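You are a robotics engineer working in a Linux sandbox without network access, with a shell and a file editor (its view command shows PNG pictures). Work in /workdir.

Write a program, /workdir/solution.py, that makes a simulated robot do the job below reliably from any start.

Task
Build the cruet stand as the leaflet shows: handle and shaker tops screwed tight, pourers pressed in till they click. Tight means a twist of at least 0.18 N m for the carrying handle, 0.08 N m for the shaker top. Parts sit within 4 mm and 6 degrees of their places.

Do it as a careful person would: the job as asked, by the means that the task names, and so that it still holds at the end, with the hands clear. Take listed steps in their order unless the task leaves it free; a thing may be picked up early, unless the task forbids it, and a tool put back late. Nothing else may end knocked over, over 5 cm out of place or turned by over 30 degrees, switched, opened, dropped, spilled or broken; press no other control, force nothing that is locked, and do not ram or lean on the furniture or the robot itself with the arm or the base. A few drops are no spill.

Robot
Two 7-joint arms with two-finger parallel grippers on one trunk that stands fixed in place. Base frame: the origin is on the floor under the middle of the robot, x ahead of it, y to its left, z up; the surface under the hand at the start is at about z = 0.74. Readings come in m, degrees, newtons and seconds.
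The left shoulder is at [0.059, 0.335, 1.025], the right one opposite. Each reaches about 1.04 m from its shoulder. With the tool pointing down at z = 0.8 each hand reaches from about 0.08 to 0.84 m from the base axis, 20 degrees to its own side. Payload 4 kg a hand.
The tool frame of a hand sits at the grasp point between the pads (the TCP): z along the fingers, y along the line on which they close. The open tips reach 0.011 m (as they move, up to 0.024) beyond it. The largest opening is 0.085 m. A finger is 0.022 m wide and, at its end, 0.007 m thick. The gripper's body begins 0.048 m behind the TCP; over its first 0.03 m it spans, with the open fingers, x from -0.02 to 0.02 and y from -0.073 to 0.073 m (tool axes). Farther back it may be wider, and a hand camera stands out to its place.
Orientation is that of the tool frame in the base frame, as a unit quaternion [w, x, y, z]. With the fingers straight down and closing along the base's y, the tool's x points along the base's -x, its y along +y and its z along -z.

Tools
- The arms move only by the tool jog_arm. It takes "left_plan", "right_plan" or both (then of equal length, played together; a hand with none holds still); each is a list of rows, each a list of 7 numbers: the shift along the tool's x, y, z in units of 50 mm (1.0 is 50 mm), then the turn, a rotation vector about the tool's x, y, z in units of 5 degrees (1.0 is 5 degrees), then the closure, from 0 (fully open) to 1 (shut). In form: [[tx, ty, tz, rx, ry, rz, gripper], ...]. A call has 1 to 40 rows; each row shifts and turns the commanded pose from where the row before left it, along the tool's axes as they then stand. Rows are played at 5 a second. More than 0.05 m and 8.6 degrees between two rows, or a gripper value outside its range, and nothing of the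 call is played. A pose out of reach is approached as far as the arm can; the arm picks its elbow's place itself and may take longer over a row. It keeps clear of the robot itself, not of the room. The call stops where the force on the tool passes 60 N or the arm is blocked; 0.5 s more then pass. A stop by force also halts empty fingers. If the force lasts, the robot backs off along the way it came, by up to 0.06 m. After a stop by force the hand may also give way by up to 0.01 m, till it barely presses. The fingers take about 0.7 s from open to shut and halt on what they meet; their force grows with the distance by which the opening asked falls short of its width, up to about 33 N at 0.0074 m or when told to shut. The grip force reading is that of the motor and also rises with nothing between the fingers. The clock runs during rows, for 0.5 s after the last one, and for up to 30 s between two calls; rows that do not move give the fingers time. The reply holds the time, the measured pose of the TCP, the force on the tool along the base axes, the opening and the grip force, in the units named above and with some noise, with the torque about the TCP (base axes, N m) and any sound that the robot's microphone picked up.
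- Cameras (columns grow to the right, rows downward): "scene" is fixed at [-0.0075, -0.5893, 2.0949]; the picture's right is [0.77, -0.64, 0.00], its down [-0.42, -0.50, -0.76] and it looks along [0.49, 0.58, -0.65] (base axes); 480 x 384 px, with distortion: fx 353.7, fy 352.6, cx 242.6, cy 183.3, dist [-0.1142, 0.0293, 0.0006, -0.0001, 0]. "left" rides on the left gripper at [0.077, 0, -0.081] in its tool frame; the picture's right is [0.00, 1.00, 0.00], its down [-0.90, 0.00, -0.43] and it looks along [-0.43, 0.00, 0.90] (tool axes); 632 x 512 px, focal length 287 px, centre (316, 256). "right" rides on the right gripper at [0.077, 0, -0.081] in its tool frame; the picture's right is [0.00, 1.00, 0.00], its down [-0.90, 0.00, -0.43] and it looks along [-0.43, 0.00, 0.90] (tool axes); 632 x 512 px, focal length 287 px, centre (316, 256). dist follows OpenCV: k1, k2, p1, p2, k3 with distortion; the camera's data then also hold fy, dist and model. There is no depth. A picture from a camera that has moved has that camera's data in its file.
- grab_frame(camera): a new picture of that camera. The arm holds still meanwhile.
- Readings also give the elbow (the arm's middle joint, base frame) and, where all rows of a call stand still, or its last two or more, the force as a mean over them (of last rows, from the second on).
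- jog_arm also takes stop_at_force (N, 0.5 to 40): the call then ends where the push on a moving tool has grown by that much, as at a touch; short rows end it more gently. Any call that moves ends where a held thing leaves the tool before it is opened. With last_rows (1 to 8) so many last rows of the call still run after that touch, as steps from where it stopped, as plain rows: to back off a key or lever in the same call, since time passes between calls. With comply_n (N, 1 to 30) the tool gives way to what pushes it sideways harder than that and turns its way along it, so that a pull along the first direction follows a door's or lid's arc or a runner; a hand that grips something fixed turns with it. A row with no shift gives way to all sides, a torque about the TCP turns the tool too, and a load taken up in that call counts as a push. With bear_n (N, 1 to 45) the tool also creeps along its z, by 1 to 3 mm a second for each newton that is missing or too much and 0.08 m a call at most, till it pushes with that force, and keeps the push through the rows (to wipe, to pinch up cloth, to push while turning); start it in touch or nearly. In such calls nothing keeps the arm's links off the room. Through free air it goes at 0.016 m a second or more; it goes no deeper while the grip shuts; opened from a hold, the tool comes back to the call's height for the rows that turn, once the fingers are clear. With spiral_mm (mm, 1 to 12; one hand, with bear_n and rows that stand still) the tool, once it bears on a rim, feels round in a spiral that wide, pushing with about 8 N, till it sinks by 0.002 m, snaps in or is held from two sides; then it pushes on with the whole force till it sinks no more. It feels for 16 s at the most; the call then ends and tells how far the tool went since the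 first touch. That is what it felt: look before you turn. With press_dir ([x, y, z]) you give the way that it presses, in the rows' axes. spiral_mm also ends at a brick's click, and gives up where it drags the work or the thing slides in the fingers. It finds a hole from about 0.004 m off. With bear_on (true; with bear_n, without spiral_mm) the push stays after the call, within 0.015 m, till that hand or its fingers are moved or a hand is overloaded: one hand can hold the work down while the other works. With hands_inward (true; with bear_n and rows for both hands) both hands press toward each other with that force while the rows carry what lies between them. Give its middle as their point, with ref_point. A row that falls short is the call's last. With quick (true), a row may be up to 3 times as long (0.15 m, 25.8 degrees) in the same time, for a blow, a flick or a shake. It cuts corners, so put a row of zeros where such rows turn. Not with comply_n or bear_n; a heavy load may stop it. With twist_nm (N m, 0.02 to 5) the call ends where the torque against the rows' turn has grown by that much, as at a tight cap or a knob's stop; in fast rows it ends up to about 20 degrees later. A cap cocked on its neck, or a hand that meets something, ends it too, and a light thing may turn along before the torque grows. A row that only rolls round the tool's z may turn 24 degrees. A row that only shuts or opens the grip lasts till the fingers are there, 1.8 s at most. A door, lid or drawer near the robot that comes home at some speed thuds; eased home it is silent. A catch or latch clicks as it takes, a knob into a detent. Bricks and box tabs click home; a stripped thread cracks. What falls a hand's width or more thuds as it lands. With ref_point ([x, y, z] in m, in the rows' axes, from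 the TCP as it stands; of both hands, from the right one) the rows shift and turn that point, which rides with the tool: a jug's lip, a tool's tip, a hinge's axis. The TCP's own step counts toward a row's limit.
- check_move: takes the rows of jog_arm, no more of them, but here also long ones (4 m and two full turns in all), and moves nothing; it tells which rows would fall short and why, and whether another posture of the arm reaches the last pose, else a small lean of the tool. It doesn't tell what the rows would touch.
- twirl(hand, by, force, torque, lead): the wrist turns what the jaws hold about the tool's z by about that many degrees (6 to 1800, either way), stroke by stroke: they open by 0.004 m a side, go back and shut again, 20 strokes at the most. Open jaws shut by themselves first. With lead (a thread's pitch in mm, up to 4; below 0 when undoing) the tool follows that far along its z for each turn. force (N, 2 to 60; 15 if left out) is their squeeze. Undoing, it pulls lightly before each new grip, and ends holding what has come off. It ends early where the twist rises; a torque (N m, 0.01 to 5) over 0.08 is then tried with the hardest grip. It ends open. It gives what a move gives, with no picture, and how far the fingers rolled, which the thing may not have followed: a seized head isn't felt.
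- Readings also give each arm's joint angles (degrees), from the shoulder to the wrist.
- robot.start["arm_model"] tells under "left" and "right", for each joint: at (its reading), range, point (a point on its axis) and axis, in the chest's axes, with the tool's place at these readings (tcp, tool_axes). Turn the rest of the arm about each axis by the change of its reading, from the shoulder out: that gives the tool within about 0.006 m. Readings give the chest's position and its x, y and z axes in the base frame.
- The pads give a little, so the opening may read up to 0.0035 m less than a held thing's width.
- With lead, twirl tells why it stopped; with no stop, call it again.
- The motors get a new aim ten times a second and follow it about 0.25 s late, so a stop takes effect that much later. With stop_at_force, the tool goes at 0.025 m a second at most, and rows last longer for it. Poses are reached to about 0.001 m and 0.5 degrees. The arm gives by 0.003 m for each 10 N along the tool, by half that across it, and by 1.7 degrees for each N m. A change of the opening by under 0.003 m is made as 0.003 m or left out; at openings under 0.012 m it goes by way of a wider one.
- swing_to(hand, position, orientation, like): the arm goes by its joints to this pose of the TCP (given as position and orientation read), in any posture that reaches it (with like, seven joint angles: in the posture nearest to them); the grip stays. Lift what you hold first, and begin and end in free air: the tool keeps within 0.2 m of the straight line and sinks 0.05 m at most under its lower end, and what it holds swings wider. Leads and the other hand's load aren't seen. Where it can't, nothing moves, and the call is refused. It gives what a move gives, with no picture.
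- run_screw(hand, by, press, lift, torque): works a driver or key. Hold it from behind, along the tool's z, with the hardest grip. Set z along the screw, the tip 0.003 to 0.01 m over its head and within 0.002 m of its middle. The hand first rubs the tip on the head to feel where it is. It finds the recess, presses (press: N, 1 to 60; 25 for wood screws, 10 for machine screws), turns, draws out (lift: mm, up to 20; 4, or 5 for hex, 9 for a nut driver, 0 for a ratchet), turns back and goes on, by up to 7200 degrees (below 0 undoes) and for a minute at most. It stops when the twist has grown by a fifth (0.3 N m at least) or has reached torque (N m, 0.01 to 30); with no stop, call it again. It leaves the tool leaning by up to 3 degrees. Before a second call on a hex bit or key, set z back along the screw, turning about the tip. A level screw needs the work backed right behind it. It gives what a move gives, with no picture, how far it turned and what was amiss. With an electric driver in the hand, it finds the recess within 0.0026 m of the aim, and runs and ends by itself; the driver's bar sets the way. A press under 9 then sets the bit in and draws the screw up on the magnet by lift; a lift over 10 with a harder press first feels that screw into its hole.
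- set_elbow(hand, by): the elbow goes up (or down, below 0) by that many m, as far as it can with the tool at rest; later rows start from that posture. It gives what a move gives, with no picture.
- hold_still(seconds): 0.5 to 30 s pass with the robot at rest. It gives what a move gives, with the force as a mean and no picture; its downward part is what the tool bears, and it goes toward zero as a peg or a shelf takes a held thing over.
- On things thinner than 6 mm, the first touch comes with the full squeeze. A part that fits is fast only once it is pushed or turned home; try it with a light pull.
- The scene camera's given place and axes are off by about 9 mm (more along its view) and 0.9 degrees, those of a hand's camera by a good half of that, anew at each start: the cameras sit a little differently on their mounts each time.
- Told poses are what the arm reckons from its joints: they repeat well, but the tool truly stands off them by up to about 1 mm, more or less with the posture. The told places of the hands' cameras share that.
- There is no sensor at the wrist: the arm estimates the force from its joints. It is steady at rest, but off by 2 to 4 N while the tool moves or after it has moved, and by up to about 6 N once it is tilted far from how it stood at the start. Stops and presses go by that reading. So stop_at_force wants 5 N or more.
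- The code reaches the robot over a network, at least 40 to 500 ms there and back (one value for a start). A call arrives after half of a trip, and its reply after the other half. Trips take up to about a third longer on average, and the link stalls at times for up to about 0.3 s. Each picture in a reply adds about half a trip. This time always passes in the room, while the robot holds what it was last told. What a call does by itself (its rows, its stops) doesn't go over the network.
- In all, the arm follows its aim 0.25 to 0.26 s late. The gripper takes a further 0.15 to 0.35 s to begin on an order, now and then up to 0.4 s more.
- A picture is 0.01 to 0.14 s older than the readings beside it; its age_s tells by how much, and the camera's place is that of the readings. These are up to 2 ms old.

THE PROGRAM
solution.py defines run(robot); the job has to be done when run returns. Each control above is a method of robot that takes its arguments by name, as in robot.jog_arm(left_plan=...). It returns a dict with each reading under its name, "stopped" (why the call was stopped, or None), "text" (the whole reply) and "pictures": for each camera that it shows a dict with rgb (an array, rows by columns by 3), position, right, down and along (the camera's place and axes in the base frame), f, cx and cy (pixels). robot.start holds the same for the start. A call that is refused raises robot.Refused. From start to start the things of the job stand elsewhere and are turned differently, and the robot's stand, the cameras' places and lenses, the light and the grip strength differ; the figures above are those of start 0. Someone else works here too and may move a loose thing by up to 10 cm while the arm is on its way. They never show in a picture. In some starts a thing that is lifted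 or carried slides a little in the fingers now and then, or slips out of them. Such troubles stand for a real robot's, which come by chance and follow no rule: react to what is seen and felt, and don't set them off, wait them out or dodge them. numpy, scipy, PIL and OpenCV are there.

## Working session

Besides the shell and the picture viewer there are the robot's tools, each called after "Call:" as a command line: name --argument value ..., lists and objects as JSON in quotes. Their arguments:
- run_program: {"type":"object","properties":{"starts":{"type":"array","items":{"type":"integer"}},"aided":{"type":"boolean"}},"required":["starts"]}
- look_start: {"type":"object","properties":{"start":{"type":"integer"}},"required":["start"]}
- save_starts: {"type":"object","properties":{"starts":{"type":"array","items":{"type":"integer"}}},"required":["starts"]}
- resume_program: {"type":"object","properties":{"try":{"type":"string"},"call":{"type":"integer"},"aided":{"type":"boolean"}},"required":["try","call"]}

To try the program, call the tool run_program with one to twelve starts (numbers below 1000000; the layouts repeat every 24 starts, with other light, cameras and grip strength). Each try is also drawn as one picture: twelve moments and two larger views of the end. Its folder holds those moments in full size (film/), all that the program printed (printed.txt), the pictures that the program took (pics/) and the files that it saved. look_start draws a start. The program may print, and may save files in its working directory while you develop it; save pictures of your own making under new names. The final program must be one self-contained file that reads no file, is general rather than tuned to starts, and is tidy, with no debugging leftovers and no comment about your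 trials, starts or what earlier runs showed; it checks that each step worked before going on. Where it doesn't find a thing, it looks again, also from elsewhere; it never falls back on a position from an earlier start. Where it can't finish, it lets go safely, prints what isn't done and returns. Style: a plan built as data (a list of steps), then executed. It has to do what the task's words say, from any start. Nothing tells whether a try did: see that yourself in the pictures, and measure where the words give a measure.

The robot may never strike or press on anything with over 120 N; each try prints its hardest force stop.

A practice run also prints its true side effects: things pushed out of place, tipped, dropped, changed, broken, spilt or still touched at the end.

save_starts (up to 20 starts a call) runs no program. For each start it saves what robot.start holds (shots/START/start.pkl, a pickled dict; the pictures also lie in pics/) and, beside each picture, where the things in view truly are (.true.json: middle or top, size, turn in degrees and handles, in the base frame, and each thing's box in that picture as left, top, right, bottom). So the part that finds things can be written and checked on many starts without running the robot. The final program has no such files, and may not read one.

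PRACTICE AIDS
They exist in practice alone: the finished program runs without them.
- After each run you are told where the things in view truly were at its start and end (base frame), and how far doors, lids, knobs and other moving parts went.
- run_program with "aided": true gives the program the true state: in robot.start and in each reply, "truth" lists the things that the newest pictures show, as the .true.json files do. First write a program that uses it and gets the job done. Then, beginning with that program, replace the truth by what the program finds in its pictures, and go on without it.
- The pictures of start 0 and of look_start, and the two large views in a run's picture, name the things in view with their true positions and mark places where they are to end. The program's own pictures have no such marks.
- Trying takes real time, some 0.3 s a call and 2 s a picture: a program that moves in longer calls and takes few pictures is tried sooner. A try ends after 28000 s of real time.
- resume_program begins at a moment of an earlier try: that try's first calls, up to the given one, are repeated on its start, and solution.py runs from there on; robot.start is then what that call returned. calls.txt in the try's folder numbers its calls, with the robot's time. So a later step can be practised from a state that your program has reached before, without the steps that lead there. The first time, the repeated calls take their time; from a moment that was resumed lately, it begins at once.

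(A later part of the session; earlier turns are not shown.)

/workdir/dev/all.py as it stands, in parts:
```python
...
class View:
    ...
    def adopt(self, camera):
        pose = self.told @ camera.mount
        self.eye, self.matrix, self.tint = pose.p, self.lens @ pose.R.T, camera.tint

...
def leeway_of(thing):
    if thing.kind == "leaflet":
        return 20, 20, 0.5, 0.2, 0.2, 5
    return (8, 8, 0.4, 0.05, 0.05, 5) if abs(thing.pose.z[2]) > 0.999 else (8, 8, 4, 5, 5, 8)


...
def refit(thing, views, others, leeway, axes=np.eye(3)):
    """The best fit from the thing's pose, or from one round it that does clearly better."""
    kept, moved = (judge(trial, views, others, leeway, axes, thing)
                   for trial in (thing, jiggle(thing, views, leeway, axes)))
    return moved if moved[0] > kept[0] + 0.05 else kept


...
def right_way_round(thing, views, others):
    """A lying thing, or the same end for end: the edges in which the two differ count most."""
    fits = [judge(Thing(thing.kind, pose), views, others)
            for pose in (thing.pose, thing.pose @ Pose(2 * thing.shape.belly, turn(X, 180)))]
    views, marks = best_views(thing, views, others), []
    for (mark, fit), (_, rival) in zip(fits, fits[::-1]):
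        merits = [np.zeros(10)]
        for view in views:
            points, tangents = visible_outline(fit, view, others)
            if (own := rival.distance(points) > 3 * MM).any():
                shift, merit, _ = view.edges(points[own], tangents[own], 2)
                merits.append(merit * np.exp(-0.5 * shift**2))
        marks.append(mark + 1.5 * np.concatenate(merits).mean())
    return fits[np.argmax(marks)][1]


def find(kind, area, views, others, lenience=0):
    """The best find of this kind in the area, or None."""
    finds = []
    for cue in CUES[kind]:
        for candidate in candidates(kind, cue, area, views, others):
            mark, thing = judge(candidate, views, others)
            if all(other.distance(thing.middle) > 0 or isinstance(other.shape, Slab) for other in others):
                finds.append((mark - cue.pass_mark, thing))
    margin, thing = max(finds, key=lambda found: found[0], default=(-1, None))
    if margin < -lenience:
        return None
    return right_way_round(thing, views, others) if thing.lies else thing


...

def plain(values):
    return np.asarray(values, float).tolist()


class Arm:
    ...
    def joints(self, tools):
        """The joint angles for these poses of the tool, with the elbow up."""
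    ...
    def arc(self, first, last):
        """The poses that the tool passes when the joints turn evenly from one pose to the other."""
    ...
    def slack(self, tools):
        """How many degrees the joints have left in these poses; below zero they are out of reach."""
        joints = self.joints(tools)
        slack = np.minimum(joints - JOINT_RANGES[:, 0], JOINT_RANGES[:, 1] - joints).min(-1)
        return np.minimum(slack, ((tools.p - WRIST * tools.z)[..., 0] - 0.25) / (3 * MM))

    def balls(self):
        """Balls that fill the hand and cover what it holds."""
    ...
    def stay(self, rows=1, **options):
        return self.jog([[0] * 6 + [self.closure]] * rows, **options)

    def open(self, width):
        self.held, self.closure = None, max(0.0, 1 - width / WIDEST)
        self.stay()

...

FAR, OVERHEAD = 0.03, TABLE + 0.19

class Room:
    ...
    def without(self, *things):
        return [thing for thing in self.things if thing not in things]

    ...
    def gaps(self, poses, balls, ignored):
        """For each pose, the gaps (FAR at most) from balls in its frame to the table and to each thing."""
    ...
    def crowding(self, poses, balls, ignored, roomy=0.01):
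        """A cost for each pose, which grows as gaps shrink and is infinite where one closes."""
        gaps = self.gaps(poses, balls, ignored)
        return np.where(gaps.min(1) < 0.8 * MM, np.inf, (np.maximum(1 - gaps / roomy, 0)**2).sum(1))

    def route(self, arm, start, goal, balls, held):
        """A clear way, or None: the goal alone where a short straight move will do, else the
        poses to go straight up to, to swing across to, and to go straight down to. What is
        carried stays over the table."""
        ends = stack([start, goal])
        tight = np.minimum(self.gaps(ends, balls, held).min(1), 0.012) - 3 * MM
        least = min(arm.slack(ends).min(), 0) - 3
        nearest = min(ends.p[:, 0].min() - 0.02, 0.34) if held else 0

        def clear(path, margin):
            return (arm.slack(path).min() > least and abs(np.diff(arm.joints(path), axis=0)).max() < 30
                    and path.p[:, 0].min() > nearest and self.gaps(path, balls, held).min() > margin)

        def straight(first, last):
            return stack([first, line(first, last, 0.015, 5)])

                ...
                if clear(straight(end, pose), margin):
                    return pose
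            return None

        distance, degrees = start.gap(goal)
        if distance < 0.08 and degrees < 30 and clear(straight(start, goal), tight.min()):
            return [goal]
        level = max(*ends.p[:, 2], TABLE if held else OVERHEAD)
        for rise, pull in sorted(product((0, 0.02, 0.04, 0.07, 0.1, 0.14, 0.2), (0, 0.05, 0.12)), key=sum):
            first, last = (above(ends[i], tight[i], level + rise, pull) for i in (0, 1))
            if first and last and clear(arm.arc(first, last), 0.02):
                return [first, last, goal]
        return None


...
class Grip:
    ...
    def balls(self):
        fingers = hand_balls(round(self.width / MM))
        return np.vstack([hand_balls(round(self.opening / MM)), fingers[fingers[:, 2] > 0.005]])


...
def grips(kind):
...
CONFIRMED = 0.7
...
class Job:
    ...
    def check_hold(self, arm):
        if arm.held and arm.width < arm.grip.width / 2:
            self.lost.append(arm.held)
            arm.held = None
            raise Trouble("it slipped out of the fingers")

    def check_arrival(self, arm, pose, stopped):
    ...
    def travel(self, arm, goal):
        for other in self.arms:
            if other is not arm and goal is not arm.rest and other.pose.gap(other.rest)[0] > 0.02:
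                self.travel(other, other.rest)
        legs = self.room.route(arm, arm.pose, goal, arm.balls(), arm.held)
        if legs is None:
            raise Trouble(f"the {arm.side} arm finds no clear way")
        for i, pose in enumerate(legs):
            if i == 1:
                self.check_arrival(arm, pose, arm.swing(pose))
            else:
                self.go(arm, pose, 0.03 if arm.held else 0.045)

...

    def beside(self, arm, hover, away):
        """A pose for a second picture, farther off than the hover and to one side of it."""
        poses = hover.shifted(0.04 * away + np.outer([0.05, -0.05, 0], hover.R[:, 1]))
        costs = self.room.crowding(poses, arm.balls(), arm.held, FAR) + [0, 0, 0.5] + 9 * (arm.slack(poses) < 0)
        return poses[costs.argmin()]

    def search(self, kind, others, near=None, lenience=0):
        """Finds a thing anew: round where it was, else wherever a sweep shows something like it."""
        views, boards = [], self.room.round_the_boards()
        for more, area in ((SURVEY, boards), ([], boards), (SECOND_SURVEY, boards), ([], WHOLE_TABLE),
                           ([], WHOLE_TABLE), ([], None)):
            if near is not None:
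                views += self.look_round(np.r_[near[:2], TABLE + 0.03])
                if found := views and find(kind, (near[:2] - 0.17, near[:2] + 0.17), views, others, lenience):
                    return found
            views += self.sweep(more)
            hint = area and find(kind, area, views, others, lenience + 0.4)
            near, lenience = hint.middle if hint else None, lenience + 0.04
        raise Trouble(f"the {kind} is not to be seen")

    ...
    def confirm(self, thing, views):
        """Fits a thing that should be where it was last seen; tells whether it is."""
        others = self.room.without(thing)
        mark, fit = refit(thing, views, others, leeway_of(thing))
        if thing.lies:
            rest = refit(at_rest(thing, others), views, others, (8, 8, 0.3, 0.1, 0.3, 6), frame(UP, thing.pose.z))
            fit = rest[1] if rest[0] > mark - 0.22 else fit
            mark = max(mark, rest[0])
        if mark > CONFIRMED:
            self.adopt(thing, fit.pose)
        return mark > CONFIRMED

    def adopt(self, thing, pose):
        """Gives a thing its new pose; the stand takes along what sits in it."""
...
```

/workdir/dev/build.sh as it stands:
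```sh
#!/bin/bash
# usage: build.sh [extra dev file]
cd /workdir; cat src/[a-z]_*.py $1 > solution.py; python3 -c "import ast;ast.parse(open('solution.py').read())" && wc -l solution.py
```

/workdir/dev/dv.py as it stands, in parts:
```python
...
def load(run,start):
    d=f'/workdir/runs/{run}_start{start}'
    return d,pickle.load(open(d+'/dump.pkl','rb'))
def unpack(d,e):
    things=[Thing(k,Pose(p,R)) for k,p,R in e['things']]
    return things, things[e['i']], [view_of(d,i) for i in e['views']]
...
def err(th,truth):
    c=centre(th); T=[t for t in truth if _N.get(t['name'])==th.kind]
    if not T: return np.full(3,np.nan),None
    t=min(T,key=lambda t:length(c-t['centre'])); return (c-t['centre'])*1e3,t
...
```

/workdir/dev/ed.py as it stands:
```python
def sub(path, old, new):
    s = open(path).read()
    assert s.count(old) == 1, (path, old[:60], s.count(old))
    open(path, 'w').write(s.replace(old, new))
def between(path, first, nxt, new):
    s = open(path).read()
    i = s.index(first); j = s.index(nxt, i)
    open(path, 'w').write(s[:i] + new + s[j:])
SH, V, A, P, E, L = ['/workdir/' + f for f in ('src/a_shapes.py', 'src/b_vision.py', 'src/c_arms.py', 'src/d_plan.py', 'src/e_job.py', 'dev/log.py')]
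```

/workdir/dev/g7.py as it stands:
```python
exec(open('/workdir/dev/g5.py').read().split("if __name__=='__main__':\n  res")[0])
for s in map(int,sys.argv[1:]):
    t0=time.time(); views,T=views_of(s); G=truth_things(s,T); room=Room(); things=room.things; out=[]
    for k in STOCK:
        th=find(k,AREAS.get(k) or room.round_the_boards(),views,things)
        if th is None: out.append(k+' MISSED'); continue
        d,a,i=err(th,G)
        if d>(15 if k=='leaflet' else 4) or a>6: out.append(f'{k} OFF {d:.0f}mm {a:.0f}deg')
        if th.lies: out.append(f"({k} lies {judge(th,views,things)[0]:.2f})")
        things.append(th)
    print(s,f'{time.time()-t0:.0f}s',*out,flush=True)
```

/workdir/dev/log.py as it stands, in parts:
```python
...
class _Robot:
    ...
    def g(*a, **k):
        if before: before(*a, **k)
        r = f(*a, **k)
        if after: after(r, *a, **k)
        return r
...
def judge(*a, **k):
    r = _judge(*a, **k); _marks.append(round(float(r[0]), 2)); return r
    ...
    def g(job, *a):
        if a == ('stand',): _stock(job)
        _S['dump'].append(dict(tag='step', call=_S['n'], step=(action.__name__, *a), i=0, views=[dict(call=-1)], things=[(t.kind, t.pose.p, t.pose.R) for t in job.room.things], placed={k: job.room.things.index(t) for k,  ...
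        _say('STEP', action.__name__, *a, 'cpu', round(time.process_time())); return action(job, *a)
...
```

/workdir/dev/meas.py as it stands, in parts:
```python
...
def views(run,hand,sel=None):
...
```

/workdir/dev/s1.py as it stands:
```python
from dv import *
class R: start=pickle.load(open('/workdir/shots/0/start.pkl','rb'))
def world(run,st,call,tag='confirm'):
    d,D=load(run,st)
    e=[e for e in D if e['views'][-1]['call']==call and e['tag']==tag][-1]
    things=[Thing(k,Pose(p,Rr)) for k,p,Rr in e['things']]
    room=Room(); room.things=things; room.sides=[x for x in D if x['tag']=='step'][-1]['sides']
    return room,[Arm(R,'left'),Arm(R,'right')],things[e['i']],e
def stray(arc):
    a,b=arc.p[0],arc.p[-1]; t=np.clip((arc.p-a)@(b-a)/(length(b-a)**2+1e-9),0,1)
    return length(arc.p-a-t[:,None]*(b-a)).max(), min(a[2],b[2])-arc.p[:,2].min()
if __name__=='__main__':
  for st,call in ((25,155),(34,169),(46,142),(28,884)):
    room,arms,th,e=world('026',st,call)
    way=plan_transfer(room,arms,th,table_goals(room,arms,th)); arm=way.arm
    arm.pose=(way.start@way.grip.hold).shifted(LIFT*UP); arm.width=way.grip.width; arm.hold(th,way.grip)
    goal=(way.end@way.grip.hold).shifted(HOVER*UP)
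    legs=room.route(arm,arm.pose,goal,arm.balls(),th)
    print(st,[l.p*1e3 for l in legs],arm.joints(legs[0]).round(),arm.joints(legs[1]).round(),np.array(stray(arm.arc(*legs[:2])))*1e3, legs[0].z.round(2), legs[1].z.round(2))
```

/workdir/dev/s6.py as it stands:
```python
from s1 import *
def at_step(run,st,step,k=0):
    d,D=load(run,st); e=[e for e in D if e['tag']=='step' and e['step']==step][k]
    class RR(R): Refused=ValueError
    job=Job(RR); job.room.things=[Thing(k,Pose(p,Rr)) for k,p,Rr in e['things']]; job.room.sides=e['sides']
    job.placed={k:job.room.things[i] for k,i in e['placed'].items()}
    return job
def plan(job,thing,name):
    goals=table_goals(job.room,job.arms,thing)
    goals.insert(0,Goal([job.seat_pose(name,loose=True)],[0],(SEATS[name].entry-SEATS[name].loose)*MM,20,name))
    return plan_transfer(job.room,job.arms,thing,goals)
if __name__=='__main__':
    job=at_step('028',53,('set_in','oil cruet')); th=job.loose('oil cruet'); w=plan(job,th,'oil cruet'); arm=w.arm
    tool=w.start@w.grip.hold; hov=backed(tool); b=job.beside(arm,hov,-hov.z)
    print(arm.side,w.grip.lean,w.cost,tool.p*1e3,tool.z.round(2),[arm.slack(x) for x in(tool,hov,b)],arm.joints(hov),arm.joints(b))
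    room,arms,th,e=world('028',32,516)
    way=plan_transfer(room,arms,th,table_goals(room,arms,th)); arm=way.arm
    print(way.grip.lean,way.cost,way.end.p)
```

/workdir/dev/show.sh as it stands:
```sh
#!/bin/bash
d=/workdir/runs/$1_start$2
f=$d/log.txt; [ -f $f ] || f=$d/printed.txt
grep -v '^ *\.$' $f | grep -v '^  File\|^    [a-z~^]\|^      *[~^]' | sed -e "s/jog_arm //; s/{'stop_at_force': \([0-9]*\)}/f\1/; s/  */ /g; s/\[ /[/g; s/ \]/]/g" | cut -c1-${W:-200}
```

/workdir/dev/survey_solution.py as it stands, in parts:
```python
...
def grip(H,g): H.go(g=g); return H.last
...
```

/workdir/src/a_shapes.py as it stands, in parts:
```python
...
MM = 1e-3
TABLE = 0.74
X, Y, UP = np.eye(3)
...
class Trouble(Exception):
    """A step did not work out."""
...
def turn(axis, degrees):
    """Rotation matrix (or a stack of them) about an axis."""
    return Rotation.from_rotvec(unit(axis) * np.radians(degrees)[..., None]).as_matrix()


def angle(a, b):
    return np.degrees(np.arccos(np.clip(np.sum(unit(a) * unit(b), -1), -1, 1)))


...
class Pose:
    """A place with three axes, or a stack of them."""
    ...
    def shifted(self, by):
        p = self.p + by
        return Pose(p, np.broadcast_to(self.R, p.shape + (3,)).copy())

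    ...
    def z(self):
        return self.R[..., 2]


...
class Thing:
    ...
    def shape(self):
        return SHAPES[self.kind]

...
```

```bash
cd /workdir/dev && python3 - <<'EOF'
from ed import *
sub(V,'''    """A lying thing, or the same end for end: the edges in which the two differ count most."""
    fits = [judge(Thing(thing.kind, pose), views, others)
            for pose in (thing.pose, thing.pose @ Pose(2 * thing.shape.belly, turn(X, 180)))]
''','''    """The thing, or the same end for end where the two look alike. The edges in which they
    differ count most."""
    if not thing.lies and thing.kind != "top":
        return thing
    flip = Pose(2 * (thing.shape.belly if thing.lies else thing.shape.middle), turn(X, 180))
    fits = [judge(Thing(thing.kind, pose), views, others) for pose in (thing.pose, thing.pose @ flip)]
''')
sub(V,'''    return fits[np.argmax(marks)][1]
''','''    return fits[1][1] if marks[1] > marks[0] else thing
''')
sub(V,'''    if margin < -lenience:
        return None
    return right_way_round(thing, views, others) if thing.lies else thing
''','''    return right_way_round(thing, views, others) if margin >= -lenience else None
''')
sub(E,'''        if mark > CONFIRMED:
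            self.adopt(thing, fit.pose)
        return mark > CONFIRMED
''','''        if mark < CONFIRMED or judge(fit, views[-1:], others, (0.3,) * 6)[0] < CONFIRMED - 0.25:
            return False
        self.adopt(thing, right_way_round(fit, views, others).pose)
        return True
''')
sub(E,'''        """Fits a thing that should be where it was last seen; tells whether it is."""''',
'''        """Fits a thing that should be where it was last seen; tells whether it is, in the newest
        view too."""''')
between(E,'    def beside(self','    def search(','''    def beside(self, arm, hover, away):
        """A pose for a second picture: to one side of the hover and farther off, if the arm can."""
        poses = hover.shifted(np.array([far * away + side * hover.R[:, 1]
                                        for far, side in product((0.04, 0), (0.05, -0.05, 0))]))
        costs = self.room.crowding(poses, arm.balls(), arm.held, FAR) + [0, 0, 0.5, 0.5, 0.5, 3]
        return poses[np.where(arm.slack(poses) > 0, costs, np.inf)[::-1].argmin() * -1 - 1]

''')
sub(E,'''        return poses[np.where(arm.slack(poses) > 0, costs, np.inf)[::-1].argmin() * -1 - 1]
''','''        costs[arm.slack(poses) < 0] = np.inf
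        return poses[costs.argmin()] if costs.min() < np.inf else hover
''')
sub(E,'''        legs = self.room.route(arm, arm.pose, goal, arm.balls(), arm.held)
        if legs is None:
''','''        routes = (self.room.route(arm, arm.pose, goal, arm.balls(), arm.held, berth) for berth in (BERTH, BERTH / 2))
        if (legs := next(filter(None, routes), None)) is None:
''')
sub(E,'''        if arm.held and arm.width < arm.grip.width / 2:
            self.lost.append(arm.held)
            arm.held = None
            raise Trouble("it slipped out of the fingers")
''','''        if arm.held and arm.width < max(arm.grip.width / 2, arm.grip.width - 7 * MM):
            arm.stay(4)
            if arm.width < 2 * MM:
                self.lost.append(arm.held)
                arm.held = None
            raise Trouble("it slipped from the fingers")
''')
sub(A,'''''' if False else 'def plain(values):','def plain(values):')
for f in (A,P):
    s=open(f).read()
    if 'def route' in s:
        sub(f,'FAR, OVERHEAD = 0.03, TABLE + 0.19','FAR, BERTH, OVERHEAD = 0.03, 0.02, TABLE + 0.19')
        sub(f,'def route(self, arm, start, goal, balls, held):','def route(self, arm, start, goal, balls, held, berth=BERTH):')
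        sub(f,'''        least = min(arm.slack(ends).min(), 0) - 3
''','')
        sub(f,'''            return (arm.slack(path).min() > least and abs(np.diff(arm.joints(path), axis=0)).max() < 30
                    and path.p[:, 0].min() > nearest and self.gaps(path, balls, held).min() > margin)
''','''            slack = arm.slack(path)
            return (slack.min() > min(slack[0], 0) - 3 and slack[-1] > -3 and path.p[:, 0].min() > nearest
                    and abs(np.diff(arm.joints(path), axis=0)).max() < 30
                    and self.gaps(path, balls, held).min() > margin)
''')
        sub(f,'clear(arm.arc(first, last), 0.02)','clear(arm.arc(first, last), berth)')
        sub(f,'(0, 0.02, 0.04, 0.07, 0.1, 0.14, 0.2), (0, 0.05, 0.12)','(0, 0.02, 0.04, 0.07, 0.1, 0.14, 0.2, 0.26), (0, 0.05, 0.12)')
EOF
cat resume.py; cat > s10.py <<'EOF'
from s6 import *
import time
def desc(w): 
    a=w.start@w.grip.hold; b=w.end@w.grip.hold
    return f"{w.arm.side[0]} w{w.grip.width*1e3:.0f}/{w.grip.opening*1e3:.0f} a{w.grip.lean} lean {angle(a.z,-UP):.0f}->{angle(b.z,-UP):.0f} c{w.cost:.1f} {'S' if w.goal.seat else 'U' if w.end.z[2]>.9 else 'L'} {w.end.p*1e3}"
if __name__=='__main__':
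  job=at_step('028',49,('set_in','salt top'),1); print([(g.lean,round(g.opening*1e3)) for g in grips('top')])
  th=min([t for t in job.room.things if t.kind=='top'],key=lambda t:-t.pose.p[2])
  for p in ((.487,-.119),(.5,.2),(.62,-.1),(.42,.3)):
   for pose in (Pose(np.array([*p,TABLE+.017]),turn(X,180)),Pose(np.array([*p,TABLE+.015]),turn(X,90)),Pose(np.array([*p,TABLE+.015]),turn(Y,90))):
    th.pose=pose; out=[]
    for k in range(5):
        w=plan(job,th,'salt top')
        if not w: out.append('FAIL'); break
        out.append(desc(w)); th.pose=w.end
        if w.goal.seat: break
    print(p,pose.z,' | '.join(out))
EOF
python3 s10.py
```

```text
"""usage: resume.py run start call [extra file] : builds solution.py that goes on from the step that began at that call"""
import sys, pickle, glob, numpy as np
run, st, call = sys.argv[1], sys.argv[2], int(sys.argv[3])
D = pickle.load(open(f'/workdir/runs/{run}_start{st}/dump.pkl', 'rb'))
E = [e for e in D if e['tag'] == 'step' and e['call'] == call]
if E: e = E[-1]
else:
    e = dict([e for e in D if e['views'][-1]['call'] == call][-1]); cams = {}
    for d in D:
        for v in d['views']:
            if 'side' in v: cams[v['side']] = (*v['mount'], v['tint'], 0.5)
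    e.update(arms=[cams['left'], cams['right']], sides=(-.7, .5), step=('screw_top', 'salt top'))
    near = lambda k, x: min([i for i, t in enumerate(e['things']) if t[0] == k], key=lambda i: np.linalg.norm(e['things'][i][1][:2] - x))
    c = e['things'][near('stand', [0, 0])][1][:2]
    e['placed'] = {k: near(k, c) for k in ('stand', 'rail', 'handle', 'oil cruet', 'vinegar cruet', 'salt shaker', 'pepper shaker')}
    for k, kind, h in (('oil pourer', 'pourer', 'oil cruet'), ('vinegar pourer', 'pourer', 'vinegar cruet'), ('salt top', 'top', 'salt shaker')): e['placed'][k] = near(kind, e['things'][e['placed'][h]][1][:2])
L = lambda a: np.asarray(a).tolist()
code = f'''
_E = {dict(things=[(k, L(p), L(R)) for k, p, R in e['things']], placed=e['placed'], sides=L(e['sides']), arms=[[L(x) for x in a] for a in e['arms']], step=e['step'])!r}
_S['n'] = {call}
_jinit = Job.__init__
def _resumed(job, robot):
    robot.start.update(robot.hold_still(seconds=0.5))
    robot.start['arm_model'] = dict(left=dict(point=[0, [0.0588, 0.3352, 0]]), right=dict(point=[0, [0.0576, -0.3348, 0]]))
    _jinit(job, robot)
    job.room.things = [Thing(k, Pose(np.array(p), np.array(R))) for k, p, R in _E['things']]; job.room.sides = _E['sides']
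    job.placed.update({{k: job.room.things[i] for k, i in _E['placed'].items()}})
    for arm, (p, R, tint, closure) in zip(job.arms, _E['arms']): arm.camera, arm.closure = Camera(Pose(np.array(p), np.array(R)), tint), closure
Job.__init__ = _resumed
PLAN = PLAN[[(s[0].__name__, *s[1:]) for s in PLAN].index(_E['step']):]
'''
src = ''.join(open(f).read() for f in sorted(glob.glob('/workdir/src/[a-z]_*.py')))
open('/workdir/solution.py', 'w').write(src + open('/workdir/dev/log.py').read() + code + (open(sys.argv[4]).read() if len(sys.argv) > 4 else ''))
print('resume at', call, e['step'])
[(0, 40), (0, 35), (20, 40), (20, 35), (10, 40), (10, 35), (10, 40), (10, 35), (20, 40), (20, 35), (120, 40), (120, 35), (105, 40), (105, 35), (90, 40), (90, 35), (75, 40), (75, 35), (60, 40), (60, 35), (45, 40), (45, 35), (45, 40), (45, 35), (60, 40), (60, 35), (75, 40), (75, 35), (90, 40), (90, 35), (105, 40), (105, 35), (120, 40), (120, 35), (150, 40), (150, 35), (150, 40), (150, 35)]
(0.487, -0.119) [ 0. -0. -1.] r w30/40 a150 lean 30->60 c9.4 L [ 420.  -328.5  755. ] | r w30/40 a45 lean 45->45 c6.7 U [ 420. -240.  740.] | r w30/40 a0 lean 0->0 c1.7 S [431.4 -18.5 819.1]
(0.487, -0.119) [ 0. -1.  0.] r w30/40 a45 lean 45->45 c6.7 U [ 420. -240.  740.] | r w30/40 a0 lean 0->0 c1.7 S [431.4 -18.5 819.1]
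(0.487, -0.119) [1. 0. 0.] l w30/40 a90 lean 0->0 c7.4 L [420.  248.5 755. ] | l w30/40 a45 lean 45->45 c6.8 U [350. 240. 740.] | l w30/40 a10 lean 10->10 c2.0 S [431.4 -18.5 819.1]
(0.5, 0.2) [ 0. -0. -1.] FAIL
(0.5, 0.2) [ 0. -1.  0.] FAIL
(0.5, 0.2) [1. 0. 0.] FAIL
(0.62, -0.1) [ 0. -0. -1.] r w30/40 a150 lean 30->60 c9.6 L [ 420.  -328.5  755. ] | r w30/40 a45 lean 45->45 c6.7 U [ 420. -240.  740.] | r w30/40 a0 lean 0->0 c1.7 S [431.4 -18.5 819.1]
(0.62, -0.1) [ 0. -1.  0.] r w30/40 a45 lean 45->45 c6.7 U [ 420. -240.  740.] | r w30/40 a0 lean 0->0 c1.7 S [431.4 -18.5 819.1]
(0.62, -0.1) [1. 0. 0.] r w30/40 a90 lean 0->0 c7.6 L [ 420.  -328.5  755. ] | r w30/40 a45 lean 45->45 c6.7 U [ 420. -240.  740.] | r w30/40 a0 lean 0->0 c1.7 S [431.4 -18.5 819.1]
(0.42, 0.3) [ 0. -0. -1.] r w30/40 a150 lean 30->60 c10.1 L [ 420.  -328.5  755. ] | r w30/40 a45 lean 45->45 c6.7 U [ 420. -240.  740.] | r w30/40 a0 lean 0->0 c1.7 S [431.4 -18.5 819.1]
(0.42, 0.3) [ 0. -1.  0.] l w30/40 a45 lean 45->45 c6.8 U [350. 240. 740.] | l w30/40 a10 lean 10->10 c2.0 S [431.4 -18.5 819.1]
(0.42, 0.3) [1. 0. 0.] l w30/40 a90 lean 0->0 c7.7 L [350.  248.5 755. ] | l w30/40 a45 lean 45->45 c6.7 U [420. 240. 740.] | l w30/40 a0 lean 0->0 c1.7 S [431.4 -18.5 819.1]
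```

```bash
cd /workdir/dev && cat > /tmp/extra.py <<'EOF'
_j2 = Job.__init__
def _resumed2(job, robot):
    _j2(job, robot); job.lost += [t for t in job.room.without(*job.placed.values()) if t.pose.p[2] > .85 and t.kind != 'leaflet']
Job.__init__ = _resumed2
PLAN = PLAN[:2]
EOF
python3 resume.py 028 49 720 /tmp/extra.py
```

```text
resume at 720 ('set_in', 'salt top')
```

Call:
resume_program --try "028_start49" --call 720 --aided true

```text
start 49: the program ran to its end; ended at 1815 s after 288 calls; force stops 0; side effects: none; picture: runs/029_start49/film.png
truly, at the start (base frame, m): cruet stand middle [0.599, -0.122, 0.774], turned -8.0 degrees; holed rail middle [0.545, 0.13, 0.774], turned -90.0 degrees; green oil cruet middle [0.68, -0.53, 0.763], turned 176.0 degrees; brown vinegar cruet middle [0.703, -0.264, 0.806], turned 105.0 degrees; white salt shaker middle [0.422, -0.287, 0.756], turned 89.0 degrees; black pepper shaker middle [0.533, -0.377, 0.783], turned 68.0 degrees; blue toothpick pot middle [0.602, -0.411, 0.783], turned -108.0 degrees; carrying handle middle [0.677, 0.085, 0.772], turned 127.0 degrees; pourer middle [0.655, 0.19, 0.772], turned -90.0 degrees; pourer middle [0.548, 0.021, 0.75], turned 109.0 degrees; shaker top middle [0.587, -0.294, 0.758], turned 88.0 degrees; shaker top middle [0.658, -0.392, 0.758], turned -128.0 degrees; white cruet board middle [0.6, -0.35, 0.745], turned -90.0 degrees; red drying board middle [0.6, 0.13, 0.756], turned -90.0 degrees; blue saucer middle [0.52, -0.7, 0.758], turned -90.0 degrees; glass holder middle [0.64, -0.697, 0.775], turned -90.0 degrees
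truly, at the end (base frame, m): cruet stand middle [0.379, -0.05, 0.774], turned 179.0 degrees; holed rail middle [0.378, -0.051, 0.788], turned 178.0 degrees; green oil cruet middle [0.425, -0.078, 0.812], turned 48.0 degrees; brown vinegar cruet middle [0.329, -0.075, 0.812], turned 150.0 degrees; white salt shaker middle [0.432, -0.019, 0.789], turned -169.0 degrees; black pepper shaker middle [0.328, -0.016, 0.789], turned 158.0 degrees; blue toothpick pot middle [0.602, -0.411, 0.783], turned -108.0 degrees; carrying handle middle [0.379, -0.076, 0.855], turned -108.0 degrees; pourer middle [0.425, -0.078, 0.882], turned -152.0 degrees; pourer middle [0.329, -0.075, 0.882], turned 49.0 degrees; shaker top middle [0.42, -0.24, 0.748], turned 27.0 degrees; shaker top middle [0.658, -0.392, 0.758], turned -128.0 degrees; white cruet board middle [0.6, -0.35, 0.745], turned -90.0 degrees; blue saucer middle [0.52, -0.7, 0.758], turned -90.0 degrees
salt top: it slipped from the fingers
salt top: the top is never where it was seen
salt top: the top is never where it was seen
salt top: the top is never where it was seen
salt top: the top is never where it was seen
Not done: set in (salt top), screw top (salt top)
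```

```bash
cd /workdir; W=190 dev/show.sh 029 49 | head -70
```

```text
1337 #721 hold_still r {'seconds': 0.5} [527.1 -87.8 984.] F [-0.2 -0.3 -0.2] Tz -0.02 w 0.0 
1337 #721 STEP set_in salt top cpu 2
1337 #721 SEARCH top [524.1 -83.4 906.1]
1371 #737 found [486.9 -119.7 748.7] [0. -0. -1.]
1389 #744 confirm top [742, 744] True [1.42, 1.42, 1.25, 1.42, 1.06] moved [-0.1 -1.3 -0.] err [-0.2 -0. -0.3] tilt 180/180
1389 #744 way top right w30/40 a150 lean 30 cost 9.4 -> L [420. -328.5 755.]
1414 #757 in hand top 757 [1.36, 1.47] moved [0. 0.3 0.1] 0 err [0. 0.9 -0.2] tilt 90/90
1414 #757 aim [420. -340.9 764.7]
1419 #761 r f6 [420.5 -341.4 765.1] F [1.2 -1.5 0.2] Tz 0.02 w 29.9 TOUCH 
1420 #762 r f6 [420.3 -341.6 765.1] F [1.2 -1.7 0.5] Tz -0.08 w 29.9 TOUCH 
1433 #771 confirm top [770, 771] True [0.63, 1.38, 0.6, 1.38, 1.35, 1.39, 1.04] moved [3.6 -0.4 -0.3] err [0.8 -0.1 0.1] tilt 90/90
1433 #771 way top right w30/40 a45 lean 45 cost 6.6 -> U [420. -240. 740.]
1452 #781 r {} [426.6 -251.8 800.9] F [1. -3. -0.3] Tz -0.02 w 0.0 stopped in row 3 (right hand): the held thing left the tool; the commanded pose is now the measured one 
1454 #782 TROUBLE it slipped from the fingers
1455 #783 STEP set_in salt top cpu 5
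1455 #783 SEARCH top [419.7 -239.8 783.6]
1492 #800 found [369.9 -269. 748.3] [-0. 0. -1.]
1500 #806 confirm top [804, 806] True [1.36, 1.36, 1.42, 1.36, 1.16] moved [0.7 0.8 -0.] err [1.5 0.8 -0.8] tilt 180/180
1500 #806 way top right w30/40 a150 lean 30 cost 9.3 -> L [420. -328.5 755.]
1521 #818 in hand top 818 [1.08, 1.07] moved [-0. 0.2 0.1] 0 err [0.8 0. 0.9] tilt 90/90
1521 #818 aim [420. -340.8 764.8]
1526 #822 r f6 [420.3 -341.5 765.7] F [1.6 -2.7 1.6] Tz 0.27 w 29.9 TOUCH 
1528 #823 r f6 [420.2 -341.5 765.6] F [0.8 -0.9 0.1] Tz 0.15 w 29.9 TOUCH 
1541 #832 confirm top [831, 832] True [1.4, 1.4, 1.37, 1.37, 1.34, 1.39, 1.04] moved [2. -0.4 -0.8] err [0.2 -0.1 0.] tilt 90/90
1541 #832 way top right w30/40 a45 lean 45 cost 6.6 -> U [420. -240. 740.]
1562 #845 in hand top 845 [1.42, 1.66] moved [-0.3 0.6 0.1] 0 err [0.2 -0.4 0.2] tilt 0/0
1562 #845 aim [427.3 -252.7 765.8]
1567 #849 r f6 [427.9 -252.7 766.5] F [1.9 -1.7 1.2] Tz 0.06 w 30.4 TOUCH 
1568 #850 r f6 [427.9 -252.7 766.5] F [1.7 -1.5 0.7] Tz 0.07 w 30.4 TOUCH 
1592 #861 confirm top [859, 861] True [1.19, 1.19, 1.1, 1.19, 0.87] moved [-1.1 -0.6 17.] err [-0.6 -0.7 0.5] tilt 180/0
1606 #869 confirm top [867, 869] True [0.78, 0.78, 0.79, 0.78, 1.4] moved [0.6 1. -17.] err [0.1 0.3 0.5] tilt 0/0
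1614 #876 confirm top [874, 876] True [1.27, 1.26, 1.24, 1.26, 0.83] moved [2.1 1.2 17.] err [2.2 1.4 0.5] tilt 180/0
1622 #883 confirm top [881, 883] True [0.81, 0.71, 0.67, 0.81, 1.37] moved [-2.1 -0.8 -17.] err [0.1 0.6 0.4] tilt 0/0
1630 #890 confirm top [888, 890] True [1.27, 1.26, 1.21, 1.27, 0.78] moved [1.6 1. 17.] err [1.7 1.7 0.4] tilt 180/0
1630 #890 TROUBLE the top is never where it was seen
1632 #891 STEP set_in salt top cpu 12
1639 #898 confirm top [896, 898] True [0.82, 0.82, 0.67, 0.82, 1.4] moved [-1.7 -1.2 -17.] err [0.1 0.5 0.4] tilt 0/0
1651 #905 confirm top [903, 905] True [1.26, 1.26, 1.36, 1.26, 0.82] moved [1.5 -1.2 17.] err [1.6 -0.8 0.4] tilt 180/0
1663 #912 confirm top [910, 912] True [0.78, 0.78, 0.84, 0.79, 1.41] moved [-1.5 1.1 -17.] err [0.2 0.3 0.4] tilt 0/0
1678 #920 confirm top [918, 920] True [1.14, 1.14, 1.03, 1.14, 0.84] moved [-0.8 -0.6 17.] err [-0.6 -0.3 0.4] tilt 180/0
1693 #928 confirm top [926, 928] True [0.77, 0.77, 0.83, 0.78, 1.38] moved [0.9 0.6 -17.] err [0.3 0.3 0.4] tilt 0/0
1693 #928 TROUBLE the top is never where it was seen
1695 #929 STEP set_in salt top cpu 16
1710 #937 confirm top [935, 937] True [1.14, 1.14, 1.03, 1.14, 0.86] moved [-1.3 -0.5 17.] err [-1. -0.2 0.4] tilt 180/0
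1725 #945 confirm top [943, 945] True [0.81, 0.77, 0.87, 0.81, 1.4] moved [1.1 0.6 -17.] err [0.1 0.4 0.4] tilt 0/0
1740 #953 confirm top [951, 953] True [1.18, 1.18, 1.04, 1.18, 0.82] moved [-0.9 -0.4 17.] err [-0.8 -0.1 0.4] tilt 180/0
1756 #961 confirm top [959, 961] True [0.76, 0.77, 0.78, 0.76, 1.4] moved [1. 0.5 -17.] err [0.2 0.4 0.4] tilt 0/0
1764 #968 confirm top [966, 968] True [1.28, 1.28, 1.23, 1.28, 0.77] moved [1.3 1.6 17.] err [1.6 2. 0.4] tilt 180/0
1764 #968 TROUBLE the top is never where it was seen
1766 #969 STEP set_in salt top cpu 20
1773 #976 confirm top [974, 976] True [0.89, 0.9, 0.84, 0.9, 1.38] moved [-1. -1.4 -17.] err [0.6 0.5 0.4] tilt 0/0
1780 #983 confirm top [981, 983] True [1.28, 1.28, 1.22, 1.28, 0.85] moved [1.3 1.1 17.] err [1.8 1.7 0.3] tilt 180/0
1788 #990 confirm top [988, 990] True [0.87, 0.79, 0.78, 0.89, 1.41] moved [-1.7 -1.4 -17.] err [0.1 0.2 0.4] tilt 0/0
1796 #997 confirm top [995, 997] True [1.25, 1.25, 1.2, 1.25, 0.78] moved [1.6 1.6 17.] err [1.7 1.8 0.4] tilt 180/0
1804 #1004 confirm top [1002, 1004] True [0.86, 0.78, 0.74, 0.85, 1.4] moved [-1.4 -1.2 -17.] err [0.4 0.6 0.4] tilt 0/0
1804 #1004 TROUBLE the top is never where it was seen
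1815 #1008 END cpu 23
```

```bash
cd /workdir/dev && python3 - <<'EOF'
from ed import *
sub(V,'''        marks.append(mark + 1.5 * np.concatenate(merits).mean())''','''        marks.append(mark + 1.5 * thing.lies * np.concatenate(merits).mean())''')
sub(V,'''    """The thing, or the same end for end where the two look alike. The edges in which they
    differ count most."""''','''    """The thing, or the same end for end where the two look alike. Of a lying thing, the edges
    in which they differ count most."""''')
EOF
cat > s9.py <<'EOF'
from dv import *
n=0
for d in sorted(glob.glob('/workdir/runs/02[689]_start*'))[int(sys.argv[1])::2]:
    D=pickle.load(open(d+'/dump.pkl','rb'))
    for e in D:
        if e['tag']!='confirm' or e['things'][e['i']][0]!='top': continue
        try: things,th,views=unpack(d,e)
        except AssertionError: continue
        oth=[x for x in things if x is not th]
        m,f=refit(th,views,oth,leeway_of(th)); er,t=err(f,views[-1].truth)
        g=right_way_round(f,views,oth); n+=1
        if abs(angle(g.pose.z,UP)-t['tilt'])>20: print(d[-11:],views[-1].call,angle(g.pose.z,UP),t['tilt'])
print(n)
EOF
(python3 s9.py 0 &  python3 s9.py 1; wait); (timeout 280 python3 g7.py 0 1 2 3 4 5 > /tmp/ga.txt 2>&1 &) ; timeout 280 python3 g7.py 12 13 14 15 16 8 > /tmp/gb.txt 2>&1; sleep 10; cat /tmp/ga.txt /tmp/gb.txt
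```

```text
16
59
0 33s (handle lies 1.25)
1 35s (oil cruet lies 1.36) (salt shaker lies 1.65) (handle lies 1.32) pourer OFF 1mm 7deg (pourer lies 1.15)
2 37s (pepper shaker lies 1.17) (handle lies 1.17)
3 35s (oil cruet lies 1.39) (salt shaker lies 1.64) (handle lies 1.30)
4 38s (oil cruet lies 1.34) (pepper shaker lies 1.07) (pourer lies 1.17) (pourer lies 1.05)
5 39s (vinegar cruet lies 1.51) (handle lies 1.27) (pourer lies 1.14) (pourer lies 1.06)
12 34s (oil cruet lies 1.50) (handle lies 1.32) (pourer lies 1.15)
13 37s (handle lies 1.20) (pourer lies 1.21) (pourer lies 1.10)
14 37s (vinegar cruet lies 1.41) (handle lies 1.20) (pourer lies 1.09)
15 36s (oil cruet lies 1.38) (handle lies 1.30) pourer OFF 1mm 7deg (pourer lies 1.15)
16 38s (handle lies 1.25) (pourer lies 1.09)
8 38s salt shaker OFF 4mm 167deg (salt shaker lies 1.11) (handle lies 1.03) pourer OFF 4mm 12deg (pourer lies 1.12)
```

```bash
cd /workdir/dev && python3 - <<'EOF'
from ed import *
sub(V,'''    return right_way_round(thing, views, others) if margin >= -lenience else None
''','''    return judge(right_way_round(thing, views, others), views, others)[1] if margin >= -lenience else None
''')
EOF
cd .. && dev/build.sh dev/log.py
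```

```text
1847 solution.py
```

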